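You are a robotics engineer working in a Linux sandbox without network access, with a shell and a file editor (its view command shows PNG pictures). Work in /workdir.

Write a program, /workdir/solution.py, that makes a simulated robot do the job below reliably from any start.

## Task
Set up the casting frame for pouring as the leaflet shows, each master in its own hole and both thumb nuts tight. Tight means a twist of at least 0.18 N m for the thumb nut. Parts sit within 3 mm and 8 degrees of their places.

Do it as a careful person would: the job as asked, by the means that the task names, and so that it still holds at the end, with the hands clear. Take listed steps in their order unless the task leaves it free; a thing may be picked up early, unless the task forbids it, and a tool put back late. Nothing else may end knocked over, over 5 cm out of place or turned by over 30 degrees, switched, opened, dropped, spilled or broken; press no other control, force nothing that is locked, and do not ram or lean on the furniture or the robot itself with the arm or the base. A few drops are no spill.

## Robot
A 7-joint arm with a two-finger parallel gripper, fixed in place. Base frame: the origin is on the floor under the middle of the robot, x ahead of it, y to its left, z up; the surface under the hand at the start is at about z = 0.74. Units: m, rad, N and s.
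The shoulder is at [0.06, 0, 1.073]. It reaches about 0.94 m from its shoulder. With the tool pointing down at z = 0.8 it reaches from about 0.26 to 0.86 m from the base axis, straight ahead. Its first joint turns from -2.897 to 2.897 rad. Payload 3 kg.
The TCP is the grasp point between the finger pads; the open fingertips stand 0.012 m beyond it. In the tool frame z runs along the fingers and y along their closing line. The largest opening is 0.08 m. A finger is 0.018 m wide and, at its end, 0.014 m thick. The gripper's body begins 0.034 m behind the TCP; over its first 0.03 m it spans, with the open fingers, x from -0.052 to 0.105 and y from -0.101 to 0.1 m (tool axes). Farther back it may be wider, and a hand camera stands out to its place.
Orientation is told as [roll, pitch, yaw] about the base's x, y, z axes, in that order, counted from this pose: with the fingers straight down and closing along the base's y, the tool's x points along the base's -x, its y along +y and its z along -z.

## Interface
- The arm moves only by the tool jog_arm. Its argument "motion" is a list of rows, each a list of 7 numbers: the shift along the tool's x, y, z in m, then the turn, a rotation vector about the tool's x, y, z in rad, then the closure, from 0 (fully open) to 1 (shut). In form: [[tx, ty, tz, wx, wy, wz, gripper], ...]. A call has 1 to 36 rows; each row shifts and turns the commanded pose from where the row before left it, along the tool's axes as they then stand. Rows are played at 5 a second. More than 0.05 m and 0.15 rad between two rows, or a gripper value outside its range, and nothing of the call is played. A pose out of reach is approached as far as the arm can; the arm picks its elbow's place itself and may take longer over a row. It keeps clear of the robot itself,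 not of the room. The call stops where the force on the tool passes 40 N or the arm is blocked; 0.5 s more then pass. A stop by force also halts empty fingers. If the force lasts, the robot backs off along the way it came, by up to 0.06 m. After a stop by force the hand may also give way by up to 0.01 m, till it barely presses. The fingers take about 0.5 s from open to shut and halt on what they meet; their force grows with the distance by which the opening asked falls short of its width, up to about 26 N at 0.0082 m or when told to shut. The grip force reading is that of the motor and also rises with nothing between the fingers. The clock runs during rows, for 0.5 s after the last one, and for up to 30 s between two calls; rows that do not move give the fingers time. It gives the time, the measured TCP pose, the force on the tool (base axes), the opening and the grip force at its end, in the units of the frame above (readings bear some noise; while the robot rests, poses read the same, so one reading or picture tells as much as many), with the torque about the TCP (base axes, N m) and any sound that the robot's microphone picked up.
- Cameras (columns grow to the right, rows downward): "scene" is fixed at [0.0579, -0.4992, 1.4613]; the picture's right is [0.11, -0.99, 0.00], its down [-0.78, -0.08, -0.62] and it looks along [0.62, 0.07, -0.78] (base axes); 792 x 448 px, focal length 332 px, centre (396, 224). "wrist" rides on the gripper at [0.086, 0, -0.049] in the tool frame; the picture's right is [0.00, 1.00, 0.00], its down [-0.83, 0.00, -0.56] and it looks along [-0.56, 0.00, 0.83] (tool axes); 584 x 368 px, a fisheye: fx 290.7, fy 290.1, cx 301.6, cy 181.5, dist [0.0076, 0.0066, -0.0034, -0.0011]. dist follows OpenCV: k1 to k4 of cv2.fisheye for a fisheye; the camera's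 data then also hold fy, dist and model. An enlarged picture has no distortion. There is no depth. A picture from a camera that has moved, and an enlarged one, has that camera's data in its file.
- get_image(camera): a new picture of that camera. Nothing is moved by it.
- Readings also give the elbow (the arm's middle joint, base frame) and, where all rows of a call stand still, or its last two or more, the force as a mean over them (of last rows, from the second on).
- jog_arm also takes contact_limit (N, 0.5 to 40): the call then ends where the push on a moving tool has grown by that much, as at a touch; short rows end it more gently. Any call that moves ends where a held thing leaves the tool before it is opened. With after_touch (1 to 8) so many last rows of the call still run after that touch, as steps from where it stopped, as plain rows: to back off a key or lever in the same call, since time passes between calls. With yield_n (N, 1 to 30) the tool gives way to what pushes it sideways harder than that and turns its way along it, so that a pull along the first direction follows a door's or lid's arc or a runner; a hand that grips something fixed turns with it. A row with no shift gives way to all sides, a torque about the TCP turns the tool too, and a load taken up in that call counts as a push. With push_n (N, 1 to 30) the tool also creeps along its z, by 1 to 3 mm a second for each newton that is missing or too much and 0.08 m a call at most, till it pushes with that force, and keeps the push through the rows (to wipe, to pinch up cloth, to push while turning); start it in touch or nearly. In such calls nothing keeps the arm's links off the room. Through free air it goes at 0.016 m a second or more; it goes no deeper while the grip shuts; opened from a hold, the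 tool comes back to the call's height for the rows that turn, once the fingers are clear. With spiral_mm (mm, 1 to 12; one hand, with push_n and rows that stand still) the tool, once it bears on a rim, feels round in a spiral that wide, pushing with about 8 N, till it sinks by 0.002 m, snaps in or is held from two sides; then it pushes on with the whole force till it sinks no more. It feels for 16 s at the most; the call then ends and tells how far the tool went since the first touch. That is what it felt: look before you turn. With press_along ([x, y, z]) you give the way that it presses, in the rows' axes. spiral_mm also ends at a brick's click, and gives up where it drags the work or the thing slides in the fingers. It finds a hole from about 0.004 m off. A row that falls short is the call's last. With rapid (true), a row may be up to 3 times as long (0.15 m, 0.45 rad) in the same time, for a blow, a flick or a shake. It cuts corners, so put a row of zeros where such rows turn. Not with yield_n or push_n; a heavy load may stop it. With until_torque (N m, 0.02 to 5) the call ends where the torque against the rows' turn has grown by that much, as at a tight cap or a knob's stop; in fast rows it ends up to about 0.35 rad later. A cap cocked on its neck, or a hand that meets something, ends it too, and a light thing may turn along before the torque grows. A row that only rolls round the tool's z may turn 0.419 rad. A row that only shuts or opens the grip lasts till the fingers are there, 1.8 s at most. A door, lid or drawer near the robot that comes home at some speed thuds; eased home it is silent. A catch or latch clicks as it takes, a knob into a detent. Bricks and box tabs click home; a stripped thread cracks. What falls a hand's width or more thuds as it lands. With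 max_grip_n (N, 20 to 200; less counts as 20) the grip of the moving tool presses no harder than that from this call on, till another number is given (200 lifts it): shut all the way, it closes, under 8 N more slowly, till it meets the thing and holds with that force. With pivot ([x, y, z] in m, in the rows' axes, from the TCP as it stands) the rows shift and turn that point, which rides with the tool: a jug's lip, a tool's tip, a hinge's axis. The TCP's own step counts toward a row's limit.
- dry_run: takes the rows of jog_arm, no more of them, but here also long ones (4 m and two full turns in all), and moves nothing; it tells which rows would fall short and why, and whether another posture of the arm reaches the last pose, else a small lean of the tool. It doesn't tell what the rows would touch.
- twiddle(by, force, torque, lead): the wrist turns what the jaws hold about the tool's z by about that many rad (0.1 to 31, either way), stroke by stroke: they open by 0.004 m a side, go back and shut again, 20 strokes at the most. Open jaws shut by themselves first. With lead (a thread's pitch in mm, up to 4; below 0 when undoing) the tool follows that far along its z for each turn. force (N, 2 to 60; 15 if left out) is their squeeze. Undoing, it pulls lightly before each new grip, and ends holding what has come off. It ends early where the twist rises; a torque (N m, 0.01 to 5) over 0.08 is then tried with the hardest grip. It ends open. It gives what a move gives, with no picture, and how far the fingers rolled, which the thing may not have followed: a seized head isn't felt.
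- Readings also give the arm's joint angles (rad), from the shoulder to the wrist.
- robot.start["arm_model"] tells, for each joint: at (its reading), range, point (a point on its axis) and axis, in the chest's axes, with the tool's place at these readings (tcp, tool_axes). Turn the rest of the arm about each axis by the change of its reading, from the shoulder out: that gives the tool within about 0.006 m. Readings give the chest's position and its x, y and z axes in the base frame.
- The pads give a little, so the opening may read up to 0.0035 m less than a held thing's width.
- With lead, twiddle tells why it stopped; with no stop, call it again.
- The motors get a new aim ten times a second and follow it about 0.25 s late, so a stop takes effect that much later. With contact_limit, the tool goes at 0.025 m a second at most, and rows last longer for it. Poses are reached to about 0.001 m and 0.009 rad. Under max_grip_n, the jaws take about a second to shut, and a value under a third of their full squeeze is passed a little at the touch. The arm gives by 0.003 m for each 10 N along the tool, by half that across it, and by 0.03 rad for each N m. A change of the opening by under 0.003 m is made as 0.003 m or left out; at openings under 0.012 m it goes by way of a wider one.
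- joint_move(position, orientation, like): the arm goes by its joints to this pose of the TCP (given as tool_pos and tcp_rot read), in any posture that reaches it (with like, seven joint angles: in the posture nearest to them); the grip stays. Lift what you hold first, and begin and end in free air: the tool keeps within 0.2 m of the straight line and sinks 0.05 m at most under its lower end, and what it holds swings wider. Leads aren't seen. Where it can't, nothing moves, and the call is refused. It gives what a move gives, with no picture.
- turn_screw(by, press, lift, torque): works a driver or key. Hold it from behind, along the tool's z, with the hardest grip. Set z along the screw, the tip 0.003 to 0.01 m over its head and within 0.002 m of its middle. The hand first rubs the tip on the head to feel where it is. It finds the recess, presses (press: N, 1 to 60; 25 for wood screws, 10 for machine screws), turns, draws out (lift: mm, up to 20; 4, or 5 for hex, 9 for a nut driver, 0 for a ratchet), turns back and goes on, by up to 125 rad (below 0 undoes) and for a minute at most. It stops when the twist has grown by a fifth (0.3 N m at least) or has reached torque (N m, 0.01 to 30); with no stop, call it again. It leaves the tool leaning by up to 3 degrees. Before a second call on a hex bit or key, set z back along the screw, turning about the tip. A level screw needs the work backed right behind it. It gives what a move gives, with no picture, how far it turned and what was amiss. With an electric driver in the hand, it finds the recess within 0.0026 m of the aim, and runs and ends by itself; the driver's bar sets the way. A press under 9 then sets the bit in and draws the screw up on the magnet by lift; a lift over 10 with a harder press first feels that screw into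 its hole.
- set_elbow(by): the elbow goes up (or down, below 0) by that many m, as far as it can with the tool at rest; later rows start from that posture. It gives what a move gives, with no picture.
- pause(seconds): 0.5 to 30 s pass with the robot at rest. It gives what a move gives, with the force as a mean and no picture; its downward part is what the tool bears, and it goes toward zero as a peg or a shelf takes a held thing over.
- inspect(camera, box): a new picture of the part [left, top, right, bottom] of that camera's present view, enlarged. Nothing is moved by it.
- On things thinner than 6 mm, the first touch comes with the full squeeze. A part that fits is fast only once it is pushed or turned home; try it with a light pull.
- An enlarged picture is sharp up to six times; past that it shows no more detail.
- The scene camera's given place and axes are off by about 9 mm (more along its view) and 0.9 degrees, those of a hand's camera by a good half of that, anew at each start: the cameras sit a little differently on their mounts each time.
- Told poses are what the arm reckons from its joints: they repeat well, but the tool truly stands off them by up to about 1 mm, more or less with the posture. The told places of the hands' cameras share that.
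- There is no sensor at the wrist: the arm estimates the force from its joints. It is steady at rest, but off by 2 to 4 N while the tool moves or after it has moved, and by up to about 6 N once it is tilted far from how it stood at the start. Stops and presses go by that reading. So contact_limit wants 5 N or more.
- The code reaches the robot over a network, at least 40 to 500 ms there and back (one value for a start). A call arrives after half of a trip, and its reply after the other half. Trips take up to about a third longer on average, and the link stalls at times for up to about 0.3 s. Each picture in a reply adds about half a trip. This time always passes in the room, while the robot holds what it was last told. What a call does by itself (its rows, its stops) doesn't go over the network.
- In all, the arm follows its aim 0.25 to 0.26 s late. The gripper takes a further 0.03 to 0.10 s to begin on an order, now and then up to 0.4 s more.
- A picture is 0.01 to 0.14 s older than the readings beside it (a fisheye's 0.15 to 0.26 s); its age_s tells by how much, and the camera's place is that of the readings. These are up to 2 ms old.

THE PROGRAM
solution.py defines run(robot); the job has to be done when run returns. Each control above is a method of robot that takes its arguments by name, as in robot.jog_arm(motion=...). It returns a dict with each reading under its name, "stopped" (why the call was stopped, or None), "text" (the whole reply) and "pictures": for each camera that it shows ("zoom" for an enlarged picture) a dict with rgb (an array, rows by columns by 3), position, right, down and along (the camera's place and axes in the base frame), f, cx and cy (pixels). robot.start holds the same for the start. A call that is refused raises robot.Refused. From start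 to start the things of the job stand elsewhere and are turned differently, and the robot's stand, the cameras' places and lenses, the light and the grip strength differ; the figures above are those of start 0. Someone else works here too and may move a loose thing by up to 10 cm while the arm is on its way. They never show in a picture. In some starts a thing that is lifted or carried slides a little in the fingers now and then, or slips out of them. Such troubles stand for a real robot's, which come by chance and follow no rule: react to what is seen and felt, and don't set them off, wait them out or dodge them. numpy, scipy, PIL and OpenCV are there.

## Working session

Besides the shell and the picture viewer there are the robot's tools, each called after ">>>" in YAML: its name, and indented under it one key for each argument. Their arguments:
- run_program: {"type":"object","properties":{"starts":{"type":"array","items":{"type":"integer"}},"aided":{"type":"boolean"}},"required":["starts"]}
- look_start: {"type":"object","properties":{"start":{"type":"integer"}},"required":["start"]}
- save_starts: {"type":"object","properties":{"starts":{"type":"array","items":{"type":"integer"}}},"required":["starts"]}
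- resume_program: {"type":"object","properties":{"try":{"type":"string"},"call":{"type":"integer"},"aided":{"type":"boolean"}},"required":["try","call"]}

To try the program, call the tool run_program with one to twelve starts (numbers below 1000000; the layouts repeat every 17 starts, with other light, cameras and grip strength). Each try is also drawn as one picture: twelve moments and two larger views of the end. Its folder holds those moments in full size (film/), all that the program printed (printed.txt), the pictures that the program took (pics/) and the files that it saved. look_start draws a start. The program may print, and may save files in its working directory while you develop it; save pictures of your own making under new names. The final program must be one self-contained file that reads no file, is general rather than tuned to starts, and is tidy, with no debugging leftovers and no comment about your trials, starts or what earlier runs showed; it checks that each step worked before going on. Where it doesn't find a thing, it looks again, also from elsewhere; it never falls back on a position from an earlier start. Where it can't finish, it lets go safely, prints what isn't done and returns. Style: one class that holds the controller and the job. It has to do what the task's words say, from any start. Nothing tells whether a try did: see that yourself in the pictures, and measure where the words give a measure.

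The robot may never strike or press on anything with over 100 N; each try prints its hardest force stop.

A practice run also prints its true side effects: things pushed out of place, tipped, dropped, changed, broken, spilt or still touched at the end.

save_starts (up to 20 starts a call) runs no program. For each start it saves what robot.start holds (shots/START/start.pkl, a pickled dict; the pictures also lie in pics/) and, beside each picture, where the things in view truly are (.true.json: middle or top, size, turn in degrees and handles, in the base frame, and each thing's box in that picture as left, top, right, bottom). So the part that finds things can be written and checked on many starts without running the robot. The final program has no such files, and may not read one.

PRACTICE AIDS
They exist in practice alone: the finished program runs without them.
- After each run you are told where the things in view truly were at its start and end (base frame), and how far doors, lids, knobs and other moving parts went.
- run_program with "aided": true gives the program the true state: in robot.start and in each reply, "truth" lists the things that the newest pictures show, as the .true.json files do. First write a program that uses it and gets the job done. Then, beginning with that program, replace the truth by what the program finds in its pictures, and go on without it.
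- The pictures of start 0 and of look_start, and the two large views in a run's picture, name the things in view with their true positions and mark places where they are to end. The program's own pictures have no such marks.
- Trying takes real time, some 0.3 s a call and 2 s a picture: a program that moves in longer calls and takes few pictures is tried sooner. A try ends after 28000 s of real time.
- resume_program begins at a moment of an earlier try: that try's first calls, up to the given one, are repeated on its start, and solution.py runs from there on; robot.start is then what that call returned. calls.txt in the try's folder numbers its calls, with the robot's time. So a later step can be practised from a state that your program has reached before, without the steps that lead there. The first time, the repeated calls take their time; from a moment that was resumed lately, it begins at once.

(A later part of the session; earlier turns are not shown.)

```bash
cd /workdir; cat src/d_see.py
```

```text
    def balance(self, views):
        """Takes the camera's colour cast from the table's wood."""
        colours = np.vstack([view.rgb[::4, ::4].reshape(-1, 3) for view in views]) + 1.0
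        ratios = colours / colours[:, 1:2]
        wood = (np.abs(np.log(ratios / WOOD_RATIOS)) < [0.15, 1, 0.2]).all(1) & (colours[:, 1] > 40)
        if wood.any():
            self.gains = (WOOD_RATIOS / np.median(ratios[wood], 0)).astype(np.float32)

    def smooth(self, view):
        if "smooth" not in view.maps:
            view.maps["smooth"] = cv2.GaussianBlur(view.rgb.astype(np.float32), (0, 0), 0.8) * self.gains
        return view.maps["smooth"]

    def colour(self, view, name):
        """1 where the picture has this colour, else 0."""
        if "tones" not in view.maps:
            hue, saturation, value = cv2.split(cv2.cvtColor(self.smooth(view), cv2.COLOR_RGB2HSV))
            wood = (hue > 28) & (hue < 46) & (saturation > 0.28) & (saturation < 0.55)
            view.maps["tones"] = hue, saturation, value / (np.median(value[wood]) if wood.mean() > 0.03 else 150)
        if " or " in name:
            return np.maximum.reduce([self.colour(view, either) for either in name.split(" or ")])
        if name not in view.maps:
            hue, saturation, value = view.maps["tones"]
            first, last, dull, rich, dark, bright = COLOURS[name]
            view.maps[name] = (((hue - first) % 360 <= last - first) & (saturation >= dull) & (saturation <= rich)
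                               & (value >= dark) & (value <= bright)).astype(np.uint8)
        return view.maps[name]

    @staticmethod
    def read(image, pixels):
        pixels = np.asarray(pixels, np.float32)
        return cv2.remap(image, pixels[..., 0], pixels[..., 1], cv2.INTER_LINEAR, borderMode=cv2.BORDER_REPLICATE)

    @staticmethod
    def look_up(image, pixels, beyond):
        column, row = np.moveaxis(np.round(np.clip(pixels, -9, 9999)).astype(int), -1, 0)
        inside = (column >= 0) & (row >= 0) & (column < image.shape[1]) & (row < image.shape[0])
        return np.where(inside, image[row * inside, column * inside], beyond)

    def metres_per_pixel(self, view, points):
        return norm(points - self.camera(view)[:3, 3]) / view.focal[0]

    def outline(self, view, pieces, placed):
        """A shape's silhouette, with points on its rim (in the shape's frame), their pixels and outward normals."""
        mask = np.zeros(view.rgb.shape[:2], np.uint8)
        to_camera = inverse(self.camera(view)) @ placed
        rims = [(np.zeros((0, 3)), np.zeros((0, 2)), np.zeros((0, 2)))]
        for piece in pieces:
            piece = before_lens(piece, carry(to_camera, piece)[:, 2] - 0.01)
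            if len(piece) < 4:
                continue
            local = carry(to_camera, piece)
            flat = (local[:, :2] / local[:, 2:] * view.focal).astype(np.float32)
            loop = cv2.convexHull(flat, returnPoints=False)[:, 0]
            loop = np.r_[loop, loop[0]]
            run = np.r_[0, np.cumsum(norm(np.diff(local[loop] / norm(local[loop])[:, None], axis=0)))] * view.focal[0]
            stops = np.linspace(0, run[-1], int(np.clip(run[-1] / 3, 12, 500)), endpoint=False)
            points = np.stack([np.interp(np.r_[stops, run[:-1]], run, column) for column in piece[loop].T], 1)
            pixels = np.clip(self.project(view, carry(placed, points)), -3000, 3000)
            cv2.fillPoly(mask, [np.round(pixels[np.argsort(np.r_[stops, run[:-1]])] * 16).astype(np.int32)], 1, shift=4)
            points, pixels = points[:len(stops)], pixels[:len(stops)]
            along = np.roll(pixels, -1, 0) - np.roll(pixels, 1, 0)
            rims.append((points, pixels, along[:, ::-1] * [1, -1] / (norm(along)[:, None] + 1e-9)))
        points, pixels, normals = map(np.vstack, zip(*rims))
        outer = self.look_up(mask, pixels + 2 * normals, 1) == 0
        return mask, points[outer], pixels[outer], normals[outer]

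    def hand_cover(self, view):
        if "hand" not in view.maps:
            mask = self.outline(view, [*fingers(view.opening), block((-24, 24), (-104, 104), (-50, -34))], view.tool)[0]
            mask = cv2.dilate(mask, np.ones((int(view.focal[0] / 45) | 1,) * 2))
            if view.dist is not None:
                rows, columns = np.indices(mask.shape)
                mask[np.hypot(columns - view.centre[0], rows - view.centre[1]) > 0.98 * view.focal[0]] = 1
            view.maps["hand"] = mask
        return view.maps["hand"]

    def cover(self, view, behind, *subjects):
        """The pixels in which the hand, or something known that stands before this point, is in the way."""
        mask, eye = self.hand_cover(view).copy(), self.camera(view)[:3, 3]
        things = [(part.kind.pieces, part.pose, part.kind.skin[::11]) for part in self.parts
                  if part.pose is not None and not any(part is subject for subject in subjects)]
        if self.plate is not None:
            things += [([stud], self.plate, stud) for stud in STUDS]
        for pieces, placed, points in things:
            sights = carry(placed, points) - eye
            if behind is None or norm(sights[(sights @ (behind - eye) / norm(sights)).argmax()]) < norm(behind - eye):
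                mask |= cv2.dilate(self.outline(view, pieces, placed)[0], np.ones((5, 5)))
        return mask

    def lookalikes(self, view, shape=None, subject=None):
        """The pixels of the hand, of the leaflet, which shows all colours, and of the other known parts of a sort."""
        mask = self.hand_cover(view).copy()
        twins = [(shape, part.pose) for part in self.parts if part.kind is shape and part is not subject]
        for sort, placed in [*twins, (LEAFLET, self.leaflet)]:
            if placed is not None:
                mask |= cv2.dilate(self.outline(view, sort.pieces, placed)[0], np.ones((5, 5)))
        return mask

    def share_in_view(self, view, hidden, part):
        mask = self.outline(view, part.kind.pieces, part.pose)[0]
        return (mask > hidden).sum() / max(mask.sum(), 1)

    # ---- Fitting shapes to pictures

    @staticmethod
    def peak_offset(strength, index):
        rows = np.arange(len(index))
        index = np.clip(index, 1, strength.shape[1] - 2)
        before, at, after = (strength[rows, index + step] for step in (-1, 0, 1))
        return index + np.clip(0.5 * (after - before) / np.maximum(2 * at - before - after, 1e-6), -1, 1)

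    def match_rim(self, view, shape, placed, hidden, reach, by_colour):
        """Pairs the points on a part's rim with the picture's nearest edges, of its colour or of any kind."""
        _, points, pixels, normals = self.outline(view, shape.pieces, placed)
        clear = (self.look_up(hidden, pixels + 3 * normals, 1) | self.look_up(hidden, pixels - 3 * normals, 1)) == 0
        clear &= points[:, 2] > shape.sunk
        points, pixels, normals = points[clear], pixels[clear], normals[clear]
        if len(points) < 5:
            return None
        scale = self.metres_per_pixel(view, carry(placed, points))
        span = max(reach / np.median(scale), 2.5)
        steps = np.linspace(-span - 2, span + 2, 31)
        line = pixels[:, None] + steps[:, None] * normals[:, None]
        if by_colour:
            profile = self.read(self.colour(view, shape.colour).astype(np.float32), line)
            strength, least = -ndimage.gaussian_filter1d(profile, 2, axis=1, order=1, mode="nearest"), 0.08
        else:
            strength, least = norm(np.gradient(self.read(self.smooth(view), line), steps, axis=1)), 3.0
        index = (strength * np.exp(-0.5 * (steps / span) ** 2)).argmax(1)
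        found = (strength[np.arange(len(index)), index] > least) & (index > 0) & (index < 30)
        offsets = steps[0] + self.peak_offset(strength, index) * (steps[1] - steps[0])
        return SimpleNamespace(view=view, points=points[found], normals=normals[found], scale=scale[found], tried=len(points),
                               edges=(pixels + offsets[:, None] * normals)[found])

    def misfit(self, matches, placed):
        return np.concatenate([((self.project(match.view, carry(placed, match.points)) - match.edges) * match.normals).sum(1)
                               * match.scale for match in matches])

    def solve(self, matches, model, values, spreads, reach):
        """Moves the values that `model` turns into a pose so that the matches fit, as far as their spreads allow."""
        if not matches:
            return values
        noise = np.concatenate([0.12 * MM + 0.25 * match.scale for match in matches])
        share = np.concatenate([np.full(len(match.points), 20 / max(match.tried, 60)) for match in matches])
        for _ in range(3):
            misfit = self.misfit(matches, model(values))
            slopes = np.stack([self.misfit(matches, model(values + 1e-5 * unit)) - misfit for unit in np.eye(len(values))], 1) / 1e-5
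            weights = share / noise ** 2 / (1 + (misfit / (noise + 0.3 * reach)) ** 2) ** 2
            values = values - np.linalg.solve(slopes.T @ (slopes * weights[:, None]) + np.diag(spreads ** -2.0),
                                              slopes.T @ (weights * misfit) + values / spreads ** 2)
        return values

    def agreement(self, matches, placed):
        """The share of the visible edge that the pictures confirm."""
        if not matches:
            return 0.0
        tolerance = np.concatenate([0.3 * MM + 0.5 * match.scale for match in matches])
        return np.exp(-0.5 * (self.misfit(matches, placed) / tolerance) ** 2).sum() / sum(match.tried for match in matches)

    def fit(self, shape, views, covers, start, spreads, frame=None, coarse=(10, 5, 2.5)):
        """Refines a part's pose. The spreads (mm, degrees) tell how far it may be off along and about the frame's axes."""
        frame = pose(start[:3, 3]) if frame is None else frame
        spreads = np.r_[np.array(spreads[:3]) * MM, np.radians(spreads[3:])]

        def model(values):
            return frame @ pose(values[:3], values[3:]) @ inverse(frame) @ start

        values = np.zeros(6)
        for reach, by_colour in [(reach * MM, True) for reach in coarse] + [(1.5 * MM, False), (0.7 * MM, False), (0.7 * MM, False)]:
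            matches = [self.match_rim(view, shape, model(values), hidden, reach, by_colour) for view, hidden in zip(views, covers)]
            matches = [match for match in matches if match]
            values = self.solve(matches, model, values, spreads, reach)
        placed = model(values)
        return placed, self.agreement(matches, placed) * min(1, self.filling(shape, views, covers, placed) / 0.7)

    def filling(self, shape, views, covers, placed):
        """The share of a part's visible silhouette that has its colour."""
        coloured = visible = 0
        for view, hidden in zip(views, covers):
            inside = self.outline(view, shape.pieces, placed)[0] > hidden
            coloured += self.colour(view, "grey" if shape.colour == "white" else shape.colour)[inside].sum()
            visible += inside.sum()
        return coloured / max(visible, 1)

    def guess_poses(self, shape, views, covers, point):
        """Poses in which a part would touch the planes that graze the patches of its colour around this point."""
        normals, levels = [], []
        for view, hidden in zip(views, covers):
            patch = cv2.morphologyEx(self.colour(view, shape.colour) & ~hidden, cv2.MORPH_OPEN, np.ones((2, 2)))
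            labels = cv2.connectedComponents(patch)[1]
            rows, columns = np.nonzero(labels)
            away = norm(np.c_[columns, rows] - self.project(view, point)) * self.metres_per_pixel(view, point)
            near = labels[rows, columns][away < shape.radius]
            if len(near) < 20:
                continue
            pixels = np.c_[columns, rows][(labels[rows, columns] == np.bincount(near).argmax()) & (away < 2.2 * shape.radius)]
            for way in map(heading, np.arange(20) * np.pi / 10):
                extreme = pixels[(pixels @ way[:2]).argmax()]
                if not self.look_up(hidden, extreme + 3 * way[:2], 1):
                    normal = np.cross(*self.rays(view, [extreme, extreme + [way[1], -way[0]]]))
                    normals.append(normal / norm(normal))
                    levels.append(normals[-1] @ self.camera(view)[:3, 3])
        if len(normals) < 20:
            return []
        normals = np.array(normals)
        turns = self.attitudes(shape)
        room = levels - (np.einsum("hij,ki->hkj", turns, normals) @ shape.corners[::len(shape.corners) // 250 + 1].T).max(2)
        weights = np.ones(room.shape)
        for _ in range(4):
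            places = np.linalg.solve(np.einsum("hk,ki,kj->hij", weights, normals, normals) + 1e-6 * np.eye(3),
                                     ((weights * room) @ normals)[..., None])[..., 0]
            errors = np.abs(places @ normals.T - room)
            weights = 1 / (1 + errors / MM)
        guesses = []
        for best in np.argsort(np.minimum(errors, 4 * MM).mean(1))[:150]:
            guess = pose(places[best], turn_of(turns[best]))
            if len(guesses) < 5 and all(self.turn_between(shape, guess, other) > 0.6 for other in guesses):
                guesses.append(guess)
        return guesses

    @staticmethod
    def attitudes(shape):
        """The turns from which a part's pose is guessed. Walls and the bar rest with their length about level, or on end."""
        if not shape.small:
            rolls = range(0, 181 if shape.family == "wall" else 91, 15)
            return Rotation.from_euler("ZYX", list(product(range(0, 360, 6), (-30, -15, 0, 15, 30, 90), rolls)), degrees=True).as_matrix()
        spins = np.arange(0, 360 // shape.turns, 20) if shape.turns else [0]
        angles = [(way, tilt, spin) for tilt in (0, 35, 60, 80, 100, 180) for spin in spins
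                  for way in (np.arange(0, 360, 20) if tilt % 180 else (0, 10))]
        return Rotation.from_euler("ZXZ", angles, degrees=True).as_matrix()

    @staticmethod
    def nearest_twin(shape, wanted, actual):
        """Of the poses that look the same as the wanted one, the one that is turned most like the actual one."""
        between = inverse(wanted) @ actual
        spin = np.arctan2(between[1, 0] - between[0, 1], between[0, 0] + between[1, 1])
        if shape.turns:
            spin = np.round(spin * shape.turns / (2 * np.pi)) * 2 * np.pi / shape.turns
        return wanted @ upright((0, 0, 0), spin)

    def turn_between(self, shape, one, other):
        return norm(turn_of(inverse(self.nearest_twin(shape, one, other)) @ other))

    def plausibility(self, shape, placed):
        """Speaks for a part that stands, and that rests on the table; a small one may also rest in a hole or on the plate."""
        gap = carry(placed, shape.corners)[:, 2].min() - self.table
        if shape.small:
            return -25 * min(*np.abs(gap - np.array([0, 10 * MM, PLATE_TOP])), 4 * MM) - 0.03 * (tilt_of(placed) > 0.5)
        return 25 * min(gap, 0) - 0.12 * (tilt_of(placed) > 0.12)

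    def fit_anew(self, shape, views, point, remembered, subject=None):
        """The pose that suits the pictures best, however the part stands or lies, and how well it suits them."""
        def best_of(fits):
            return max(fits, key=lambda fit: fit[1] + self.plausibility(shape, fit[0]))

        covers = [self.cover(view, point, subject) for view in views]
        spreads = (9, 9, 9, 9, 9, 20)
        fits = [self.fit(shape, views, covers, start, spreads if shape.small else (9, 9, 3, 1.5, 1.5, 5)) for start in remembered]
        fits += [self.fit(shape, views, covers, start, (2, 2, 2, 3, 3, 5), coarse=()) for start in remembered]
        if shape.small or best_of(fits)[1] < 0.7 or tilt_of(best_of(fits)[0]) > 0.12:
            others = [hidden | self.lookalikes(view, shape, subject) for view, hidden in zip(views, covers)]
            guesses = [pose((*point[:2], self.table))] * shape.small + self.guess_poses(shape, views, others, point)
            fits += [self.fit(shape, views, covers, start, spreads) for start in guesses]
        placed, score = best_of(fits)
        if score > 0.25:
            turns = [eighths * np.pi / 4 * UP for eighths in range(1, 8) if shape.turns == 1]
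            turns += [(np.pi, 0, 0)] * bool(shape.family in ("wall", "nut") and tilt_of(placed) > 0.12)
            turned = [self.fit(shape, views, covers, placed @ about(shape.middle, turn), spreads, coarse=(4, 3)) for turn in turns]
            placed, score = best_of([(placed, score), *turned])
        face = 2 if shape.small else np.abs(placed[2, :3]).argmax()
        skew = np.cross(placed[:3, face], np.sign(placed[2, face]) * UP)
        level = about(carry(placed, shape.middle), skew) @ placed
        gap = carry(level, shape.corners)[:, 2].min() - self.table
        if norm(skew) < 0.17 and abs(gap) < 2.5 * MM:
            resting = self.fit(shape, views, covers, shifted(level, -gap * UP), (9, 9, 0.1, 0.1, 0.1, 20), coarse=())
            if norm(skew) < 0.06 or resting[1] > score - 0.08:
                return resting
        return placed, score

    # ---- The plate

    def search_plate(self, view, hidden, plate):
        """The score and the pose, within 2 cm and 4 degrees of this one, that lays the plate's edges on the picture's."""
        across, down = np.meshgrid(np.arange(-147, 148), np.arange(-98, 99))
        level = np.stack([across * MM, down * MM, np.full(across.shape, PLATE_TOP)], -1)
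        pixels = self.project(view, carry(plate, level))
        image, clear = self.read(self.smooth(view), pixels), self.look_up(hidden, pixels, 1) == 0
        slopes = [ndimage.gaussian_filter(np.minimum(norm(np.gradient(image, axis=axis)), 15) * clear, 0.8) for axis in (1, 0)]
        slopes = [(slope - ndimage.uniform_filter(slope, 15)).astype(np.float32) for slope in slopes]
        best = (-np.inf, plate)
        for yaw in np.radians(np.arange(-4, 4.1, 0.8)):
            columns, rows = np.round(carry(upright((0, 0, 0), yaw), PLATE_EDGES)[:, :2].T / MM + [[127], [78]]).astype(int)
            total = 0
            for axis, slope in enumerate(slopes):
                template = np.zeros((157, 255), np.float32)
                template[rows, columns] = PLATE_EDGE_NORMALS[:, axis] ** 2
                total = total + cv2.matchTemplate(slope, template, cv2.TM_CCORR)
            _, score, _, (column, row) = cv2.minMaxLoc(total)
            if score > best[0]:
                best = score, plate @ upright(((column - 20) * MM, (row - 20) * MM, 0), yaw)
        return best

    def match_plate(self, view, hidden, plate, reach):
        """Pairs the plate's edge points with the first edge that is met on the way off the flat top."""
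        steps = np.linspace(-reach - 0.4 * MM, reach + 0.4 * MM, 33)
        sideways = np.cross(PLATE_EDGE_NORMALS, UP)
        lines = PLATE_EDGES[:, None] + steps[:, None] * PLATE_EDGE_NORMALS[:, None]
        pixels = self.project(view, carry(plate, lines))
        along = self.project(view, carry(plate, PLATE_EDGES + 0.5 * MM * sideways)) - pixels[:, 16]
        profile = sum(self.read(self.smooth(view), pixels + side * along[:, None]) for side in (-2, -1, 0, 1, 2)) / 5
        strength = norm(np.gradient(profile, axis=1)) / (norm(pixels[:, 17] - pixels[:, 16])[:, None] + 1e-6)
        peaks = ((strength[:, 1:-1] >= strength[:, :-2]) & (strength[:, 1:-1] > strength[:, 2:])
                 & (strength[:, 1:-1] > np.maximum(3.5, 0.4 * strength.max(1, keepdims=True))))
        offsets = steps[0] + self.peak_offset(strength, peaks.argmax(1) + 1) * (steps[1] - steps[0])
        edges = self.project(view, carry(plate, PLATE_EDGES + offsets[:, None] * PLATE_EDGE_NORMALS))
        clear = (self.look_up(hidden, pixels[:, ::8], 1) == 0).all(1)
        found = clear & peaks.any(1)
        return SimpleNamespace(view=view, points=PLATE_EDGES[found], edges=edges[found], tried=max(clear.sum(), 40),
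                               normals=(along[:, ::-1] * [1, -1] / (norm(along)[:, None] + 1e-9))[found],
                               scale=self.metres_per_pixel(view, carry(plate, PLATE_EDGES[found])))

    def fit_plate(self, views, start, spreads=LEVEL):
        """The plate's pose in these pictures, how well it suits them, and the matches. Unless level, it may be nearer or farther."""
        covers = [self.cover(view, None) for view in views]
        sight = start[:3, 3] - self.camera(views[0])[:3, 3]
        starts = [shifted(start, depth * MM * sight / norm(sight)) for depth in ([0] if spreads is LEVEL else range(-30, 31, 5))]
        start = max((self.search_plate(views[0], covers[0], start) for start in starts), key=lambda found: found[0])[1]
        spreads = np.r_[np.array(spreads[:3]) * MM, np.radians(spreads[3:])]
        values = np.zeros(6)
        for reach in 1.8 * MM, 1.2 * MM, 0.9 * MM:
            matches = [self.match_plate(view, hidden, start @ pose(values[:3], values[3:]), reach) for view, hidden in zip(views, covers)]
            values = self.solve(matches, lambda moved: start @ pose(moved[:3], moved[3:]), values, spreads, 0.5 * reach)
        plate = start @ pose(values[:3], values[3:])
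        return plate, self.agreement(matches, plate) * min(1, self.filling(PLATE, views, covers, plate) / 0.7), matches

    def calibrate(self, views):
        """Finds how the wrist camera really sits, from pictures of the plate. Tells whether most of them agree on it."""
        start, values = self.plate, np.zeros(12)
        spreads = np.r_[30 * MM, 30 * MM, 4 * MM, 1e-3, 1e-3, 0.1, 8 * MM, 8 * MM, 12 * MM, [0.015] * 3]

        def model(values):
            self.mount = pose(values[6:9], values[9:])
            return start @ pose(values[:3], values[3:6])

        for _ in range(3):
            fits = [self.fit_plate([view], self.plate, FREE) for view in views]
            matches = [fit[2][0] for fit in fits if fit[1] > 0.5]
            for reach in 40 * MM, 10 * MM, 2 * MM:
                values = self.solve(matches, model, values, spreads, reach)
            for reach in 1.5 * MM, 1.0 * MM, 0.9 * MM:
                self.plate = model(values)
                for view in views:
                    view.maps.pop("hand", None)
                matches = [self.match_plate(view, self.cover(view, None), self.plate, reach) for view in views]
                values = self.solve(matches, model, values, spreads, 0.5 * reach)
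            self.plate = model(values)
            agreeing = sum(self.agreement([match], self.plate) > 0.5 for match in matches)
            if agreeing == len(views):
                break
        return agreeing > max(3, 0.7 * len(views))
```

```bash
cd /workdir; cat src/e_survey.py
```

```text
    # ---- Finding things

    def votes(self, views, height, names):
        """For each colour, the share of the pictures that show it over each cell of the map, at this height."""
        points = GRID + (self.table + height) * UP
        hits = {name: np.zeros(GRID.shape[:2], np.float32) for name in {*names, "wood", "grey"}}
        for view in views:
            near = norm(points - self.camera(view)[:3, 3]) < 0.6
            pixels, misleading = self.project(view, points[near]), self.lookalikes(view)
            for name in hits:
                hidden = misleading if name in names else self.hand_cover(view)
                hits[name][near] += self.look_up(self.colour(view, name) > hidden, pixels, 0)
        plain = hits["wood"] + hits["grey"] + 0.6
        return {name: hits[name] / (plain + hits[name] * (name not in ("wood", "grey", "white"))) for name in hits}

    @staticmethod
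    def spots(template, yaws, count, apart=0.016):
        """The best places for a template, which is a list of maps, each with a weight and a rectangle in mm."""
        size = int(max(np.hypot(max(-x0, x1), max(-y0, y1)) for _, _, x0, x1, y0, y1 in template) * MM / CELL) + 1
        offsets = np.stack(np.meshgrid(*[np.arange(-size, size + 1) * CELL / MM] * 2, [0]), -1)[:, :, 0]
        best, best_yaw = np.full(GRID.shape[:2], -np.inf), np.zeros(GRID.shape[:2])
        for yaw in np.radians(yaws):
            x, y, _ = np.moveaxis(carry(upright((0, 0, 0), -yaw), offsets), -1, 0)
            score = 0
            for votes, weight, x0, x1, y0, y1 in template:
                kernel = np.clip(np.minimum.reduce([x - x0, x1 - x, y - y0, y1 - y]) * MM / CELL + 0.5, 0, 1)
                score = score + cv2.filter2D(votes, -1, weight * kernel / kernel.sum(), borderType=cv2.BORDER_CONSTANT)
            best_yaw[score > best], best = yaw, np.maximum(score, best)
        found = []
        for _ in range(count):
            cell = np.unravel_index(best.argmax(), best.shape)
            found.append((best[cell], upright(GRID[cell], best_yaw[cell])))
            local = carry(inverse(found[-1][1]), GRID)
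            best[(np.abs(local[..., 0]) < max(apart, template[0][3] * MM)) & (np.abs(local[..., 1]) < apart)] = -np.inf
        return found

    def showing(self, views, point, count=4):
        """The nearest of these pictures in which the hand leaves the point free."""
        views = [view for view in views if not self.look_up(self.hand_cover(view), self.project(view, point), 1)]
        return sorted(views, key=lambda view: norm(self.camera(view)[:3, 3] - point))[:count]

    def plate_spots(self, views, yaws):
        """Poses at which the maps show a rectangle of the plate's size with a red label."""
        votes = self.votes(views, PLATE_TOP, ["label"])
        template = [(votes["grey"], 1, -122, 122, -70, 70), (votes["wood"], -1, -122, 122, -70, 70),
                    (votes["label"], 1, -24, 24, -66, -54), (votes["wood"], 0.5, -145, 145, -95, 95)]
        return [shifted(spot, self.table * UP) for score, spot in self.spots(template, yaws, 3, 0.05) if score > 0.4]

    def spot_plate(self, views):
        """Takes the plate to be the first spot whose edges and label the pictures confirm. Tells whether there is one."""
        for spot in self.plate_spots(views, range(0, 360, 4)):
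            for view in self.showing(views, spot[:3, 3], 2):
                plate, agreement, _ = self.fit_plate([view], spot, FREE)
                if agreement > 0.5 and self.filling(LABEL, [view], [self.hand_cover(view)], plate) > 0.4:
                    self.plate = upright((*plate[:2, 3], self.table), yaw_of(plate))
                    return True
        return False

    def follow_plate(self, views):
        """Finds the plate again, where it was or where it has been moved to."""
        before = self.plate
        if not self.track_plate(self.showing(views, before[:3, 3], 3)):
            for spot in self.plate_spots(views, np.degrees(yaw_of(before)) + np.arange(-60, 61, 4)):
                self.move_plate(spot)
                if self.track_plate(self.showing(views, spot[:3, 3], 3)):
                    return
            self.move_plate(before)

    def spot_leaflet(self, views, wood, grey):
        """Looks for the leaflet's foot, a straight end of the bare wood somewhere beyond the plate."""
        wood = np.where((np.abs(carry(inverse(self.plate), GRID)[..., :2]) < [0.125, 0.075]).all(-1), 0.8, wood).astype(np.float32)
        template = [(wood, -1, -205, 205, 4, 60), (wood, 1, -210, 210, -24, -4), (grey, 0.5, -205, 205, 4, 30),
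                    (wood, 0.5, 220, 250, -10, 40), (wood, 0.5, -250, -220, -10, 40)]
        bearing = np.degrees(polar(self.plate[:3, 3])[0])
        (score, spot), = self.spots(template, bearing - 90 + np.arange(-70, 70, 2), 1)
        if score > 0.8:
            spot = shifted(spot, self.table * UP)
            views = self.showing(views, spot[:3, 3])
            self.leaflet = self.fit(LEAFLET, views, [self.hand_cover(view) for view in views], spot, (9, 9, 0.1, 0.1, 0.1, 3))[0]

    def candidates(self, shape, votes):
        """Poses at which the maps suggest a part of this sort."""
        def poses(template, yaws, count, height=0):
            return [shifted(spot, (self.table + height * MM) * UP) for score, spot in self.spots(template, yaws, count) if score > 0.2]

        maps = {height: layer[shape.colour] * self.in_workspace(GRID) for height, layer in votes.items()}
        half, yaws = shape.radius / MM, range(0, 180, 3)
        if shape.family == "wall":
            filled = (maps[22] + maps[34] + 2 * maps[72]) / 4
            yield from poses([(filled, 1, -half, half, -3, 3), (filled, -0.5, -half - 30, half + 30, -16, 16)], yaws, 7, 6)
            for height in 10, 34, 90:
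                for spot in poses([(maps[height], 1, -half, half, -30, 30), (maps[height], -1, -half - 30, half + 30, -66, 66)], yaws, 2, height):
                    yield spot @ pose(turn=(np.pi / 2, 0, 0)) @ pose(-shape.middle)
        elif shape.family == "bar":
            on_frame = maps[90] * (norm((GRID - self.plate[:3, 3])[..., :2]) < 0.16)
            for dark, count, height in (maps[10], 6, 0), (on_frame, 1, 81):
                yield from poses([(dark, 1, -half, half, -9, 9), (dark, -1, -150, 150, -30, 30)], yaws, count, height)
        else:
            filled = np.maximum.reduce([maps[10], maps[22], maps[34]])
            yield from poses([(filled, 1, -6, 6, -6, 6), (filled, -1, -34, 34, -34, 34)], [0], 14)

    def off_leaflet(self, points, margin):
        """Whether points are this far before or beside the leaflet."""
        if self.leaflet is None:
            return True
        x, y, _ = np.moveaxis(carry(inverse(self.leaflet), points), -1, 0)
        return (np.abs(x) > 0.21 + margin) | (y < -margin)

    def in_workspace(self, points):
        return (norm((points - SHOULDER)[..., :2]) < 0.97) & self.off_leaflet(points, 0)

    def is_vacant(self, point):
        """Whether a part that is still to be found could have its middle here."""
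        known = [(part.kind, carry(inverse(part.pose), point)) for part in self.parts if part.pose is not None]
        return self.in_workspace(point) and all(
            norm(local - shape.middle) > 13 * MM and norm(local - shape.skin).min() > 5 * MM for shape, local in known)

    def map_table(self, views):
        """Finds the leaflet, the table's bare wood, and the grey racks that stand on it."""
        floor = self.votes(views, 0, [])
        self.spot_leaflet(views, floor["wood"], floor["grey"])
        self.bare = cv2.morphologyEx(np.uint8(floor["wood"] > 0.6), cv2.MORPH_CLOSE, np.ones((3, 3)))
        grey = cv2.morphologyEx(np.uint8(self.votes(views, PLATE_TOP, [])["grey"] > 0.55), cv2.MORPH_CLOSE, np.ones((3, 3)))
        self.raised = grey & cv2.dilate(cv2.erode(grey, np.ones((9, 9))), np.ones((13, 13))) & self.off_leaflet(GRID, 35 * MM)

    def spot_parts(self, views, least):
        """Gives each part that is not in place the pose that suits the pictures, if that has at least this score.

        Failing a better one, a part is taken to be where it was last seen. Places where it was missed count least.
        """
        loose = [part for part in self.parts if not part.done]
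        votes = {height: self.votes(views, height * MM, {part.kind.colour for part in loose}) for height in (10, 22, 34, 72, 90)}
        last_seen = [(part.name, part.pose) for part in loose if part.pose is not None]
        for part in loose:
            part.pose = None
        for name in sorted({part.name for part in loose}, key=lambda name: (-KINDS[name].radius, name)):
            shape, wanted = KINDS[name], [part for part in loose if part.name == name]
            misses = [missed for part in wanted for missed in part.missed]
            doubtful = [(seen, 0.5) for sort, seen in last_seen if sort == name]
            expected = [self.plate @ part.place for part in wanted if part.tried] + [seen for seen, _ in doubtful]
            for spot in chain(expected, self.candidates(shape, votes)):
                point = carry(spot, shape.middle)
                shown = self.showing(views, point)
                if len(shown) > 1 and self.is_vacant(point):
                    placed, score = self.fit_anew(shape, shown, point, [spot])
                    if any(norm((placed - missed)[:3, 3]) < 20 * MM for missed in misses):
                        score = min(score, 0.4)
                    if score > 0.65:
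                        self.assign(wanted, placed)
                    elif score >= least:
                        doubtful.append((placed, score))
                if not wanted:
                    break
            for placed, _ in sorted(doubtful, key=lambda fit: -fit[1]):
                self.assign(wanted, placed)

    def assign(self, wanted, placed):
        """Hands a pose to one of the wanted parts of a sort: to the one whose place it is, if there is one."""
        if wanted and self.is_vacant(carry(placed, wanted[0].kind.middle)):
            at_place = [norm((self.plate @ part.place - placed)[:3, 3]) < 15 * MM for part in wanted]
            wanted.pop(int(np.argmax(at_place))).pose = placed

    def find_plate(self):
        """Sweeps the table till the plate shows, then measures it and the camera's mount from several sides."""
        for bearing in 0, 0.6, -0.6, 0.3, -0.3, 1.1, -1.1, 1.6, -1.6:
            views = []
            for distance, lean in SWEEPS[0][2][:2 if abs(bearing) < 1 else 1]:
                self.travel(from_course([bearing, distance, self.table + 0.24, 0, lean, 0]))
                views.append(self.snap())
            self.balance(views)
            if self.spot_plate(views):
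                middle = carry(self.plate, PLATE_TOP * UP)
                views = []
                for swing, side, lean in CALIBRATION_VIEWS:
                    tools = [about(SHOULDER, swing * UP) @ self.viewpoint(middle, 0.27, side * share, lean) for share in (1, 0.7, 0.4)]
                    views += self.look_from(tools, middle, 0.14)
                if self.calibrate(views):
                    self.table = self.plate[2, 3]
                    return
                self.mount, self.plate = np.eye(4), None
        raise Unfinished("the plate was not found")

    def survey(self):
        """Looks the table over, from other places each time, till all parts are found."""
        if self.bare is None:
            self.find_plate()
        views = []
        for (shift, wide, rings), least in zip(SWEEPS, (0.42, 0.42, 0.35)):
            centre = polar(self.plate[:3, 3])[0] + shift
            for way, (distance, lean) in zip((0.36, -0.3), rings):
                for bearing in centre + wide * way * np.arange(-2, 3):
                    self.travel(from_course([bearing, distance, self.table + 0.23, 0, lean, 2 * shift]))
                    views.append(self.snap())
            self.balance(views)
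            self.follow_plate(views)
            self.map_table(views)
            self.spot_parts(views, least)
            if all(part.pose is not None for part in self.parts):
                return

    def move_plate(self, plate):
        for part in self.parts:
            if part.done:
                part.pose = plate @ inverse(self.plate) @ part.pose
        self.plate = plate

    def track_plate(self, views):
        """Follows the plate's small moves, by its edges or by the walls that hide them. Tells whether it was seen."""
        if not views:
            return False
        boxed = [part for part in self.parts if part.done and part.kind.family in ("master", "wall")]
        walls = [part for part in boxed if part.kind.family == "wall"]
        if len(walls) < 3:
            plate, agreement, _ = self.fit_plate(views, self.plate)
        else:
            frame = SimpleNamespace(colour="teal or orange", sunk=20 * MM,
                                    pieces=[carry(wall.place, piece) for wall in walls for piece in wall.kind.pieces])
            plate, agreement = self.fit(frame, views, [self.cover(view, None, *boxed) for view in views], self.plate, LEVEL)
        if agreement > 0.4:
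            self.move_plate(upright((*plate[:2, 3], self.table), yaw_of(plate)))
        return agreement > 0.4

    @staticmethod
    def viewpoint(point, distance, side, lean):
        """The tool pose from which the camera looks at a point."""
        tool = upright((0, 0, 0), polar(point)[0] + side) @ pose(turn=(0, lean, 0)) @ FINGERS_DOWN
        camera = tool @ CAMERA
        return shifted(tool, point - distance * camera[:3, 2] - camera[:3, 3])

    def look_from(self, tools, point, radius, subject=None):
        """A list with one enlarged picture, from the first of these poses that is free and has a clear view."""
        tools = np.array(tools)
        relief = self.relief(point, subject)
        costs = self.hindrance(shifted(tools, -20 * MM * UP), np.full(len(tools), 0.08), relief)
        costs[~self.postures(tools)[1] | (tools[:, 2, 3] < self.table + 0.135)] = np.inf
        if subject is not None:
            sight = point + np.linspace(0.06, 0.7, 60)[:, None] * ((tools @ CAMERA)[:, None, :3, 3] - point)
            costs += 3 * (self.clearance(sight, relief)[0] < 0)
        if not np.isfinite(costs).any():
            return []
        self.travel(tools[np.argmin(costs + 0.01 * np.arange(len(tools)))])
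        return [self.snap(point, radius)]

    def close_ups(self, point, radius, subject):
        """Enlarged pictures of a point from the left, the front and the right."""
        views = []
        oblique = (1.0, 0.1), (1.4, 0.3), (0.8, -0.1), (1.0, 0.45), (0.6, -0.3), (0.4, -0.5)
        choices = [oblique, [(0, lean) for lean in (-0.25, 0, 0.3, -0.45, -0.6)], [(-side, lean) for side, lean in oblique]]
        for choice in choices[::1 if to_course(self.tool())[5] > 0 else -1]:
            tools = [self.viewpoint(point, distance, *way) for way in choice for distance in (0.24, 0.3)]
            views += self.look_from(tools, point, radius, subject)
        return views

    def locate(self, part):
        """Measures a part from close by."""
        shape = part.kind
        point = carry(part.pose, shape.middle)
        views = self.close_ups(point, shape.radius + 25 * MM, part)
        if len(views) < 2:
            raise Setback(f"the {part.name} can't be seen from two sides")
        place = self.plate @ part.place
        expected = [part.pose, place] if norm((place - part.pose)[:3, 3]) < 15 * MM else [part.pose]
        placed, score = self.fit_anew(shape, views, point, expected, part)
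        if score < 0.5:
            self.lose(part, "is not where it was")
        part.pose = placed

    @staticmethod
    def lose(part, how):
        part.missed.append(part.pose)
        part.pose = None
        raise Setback(f"the {part.name} {how}")
```

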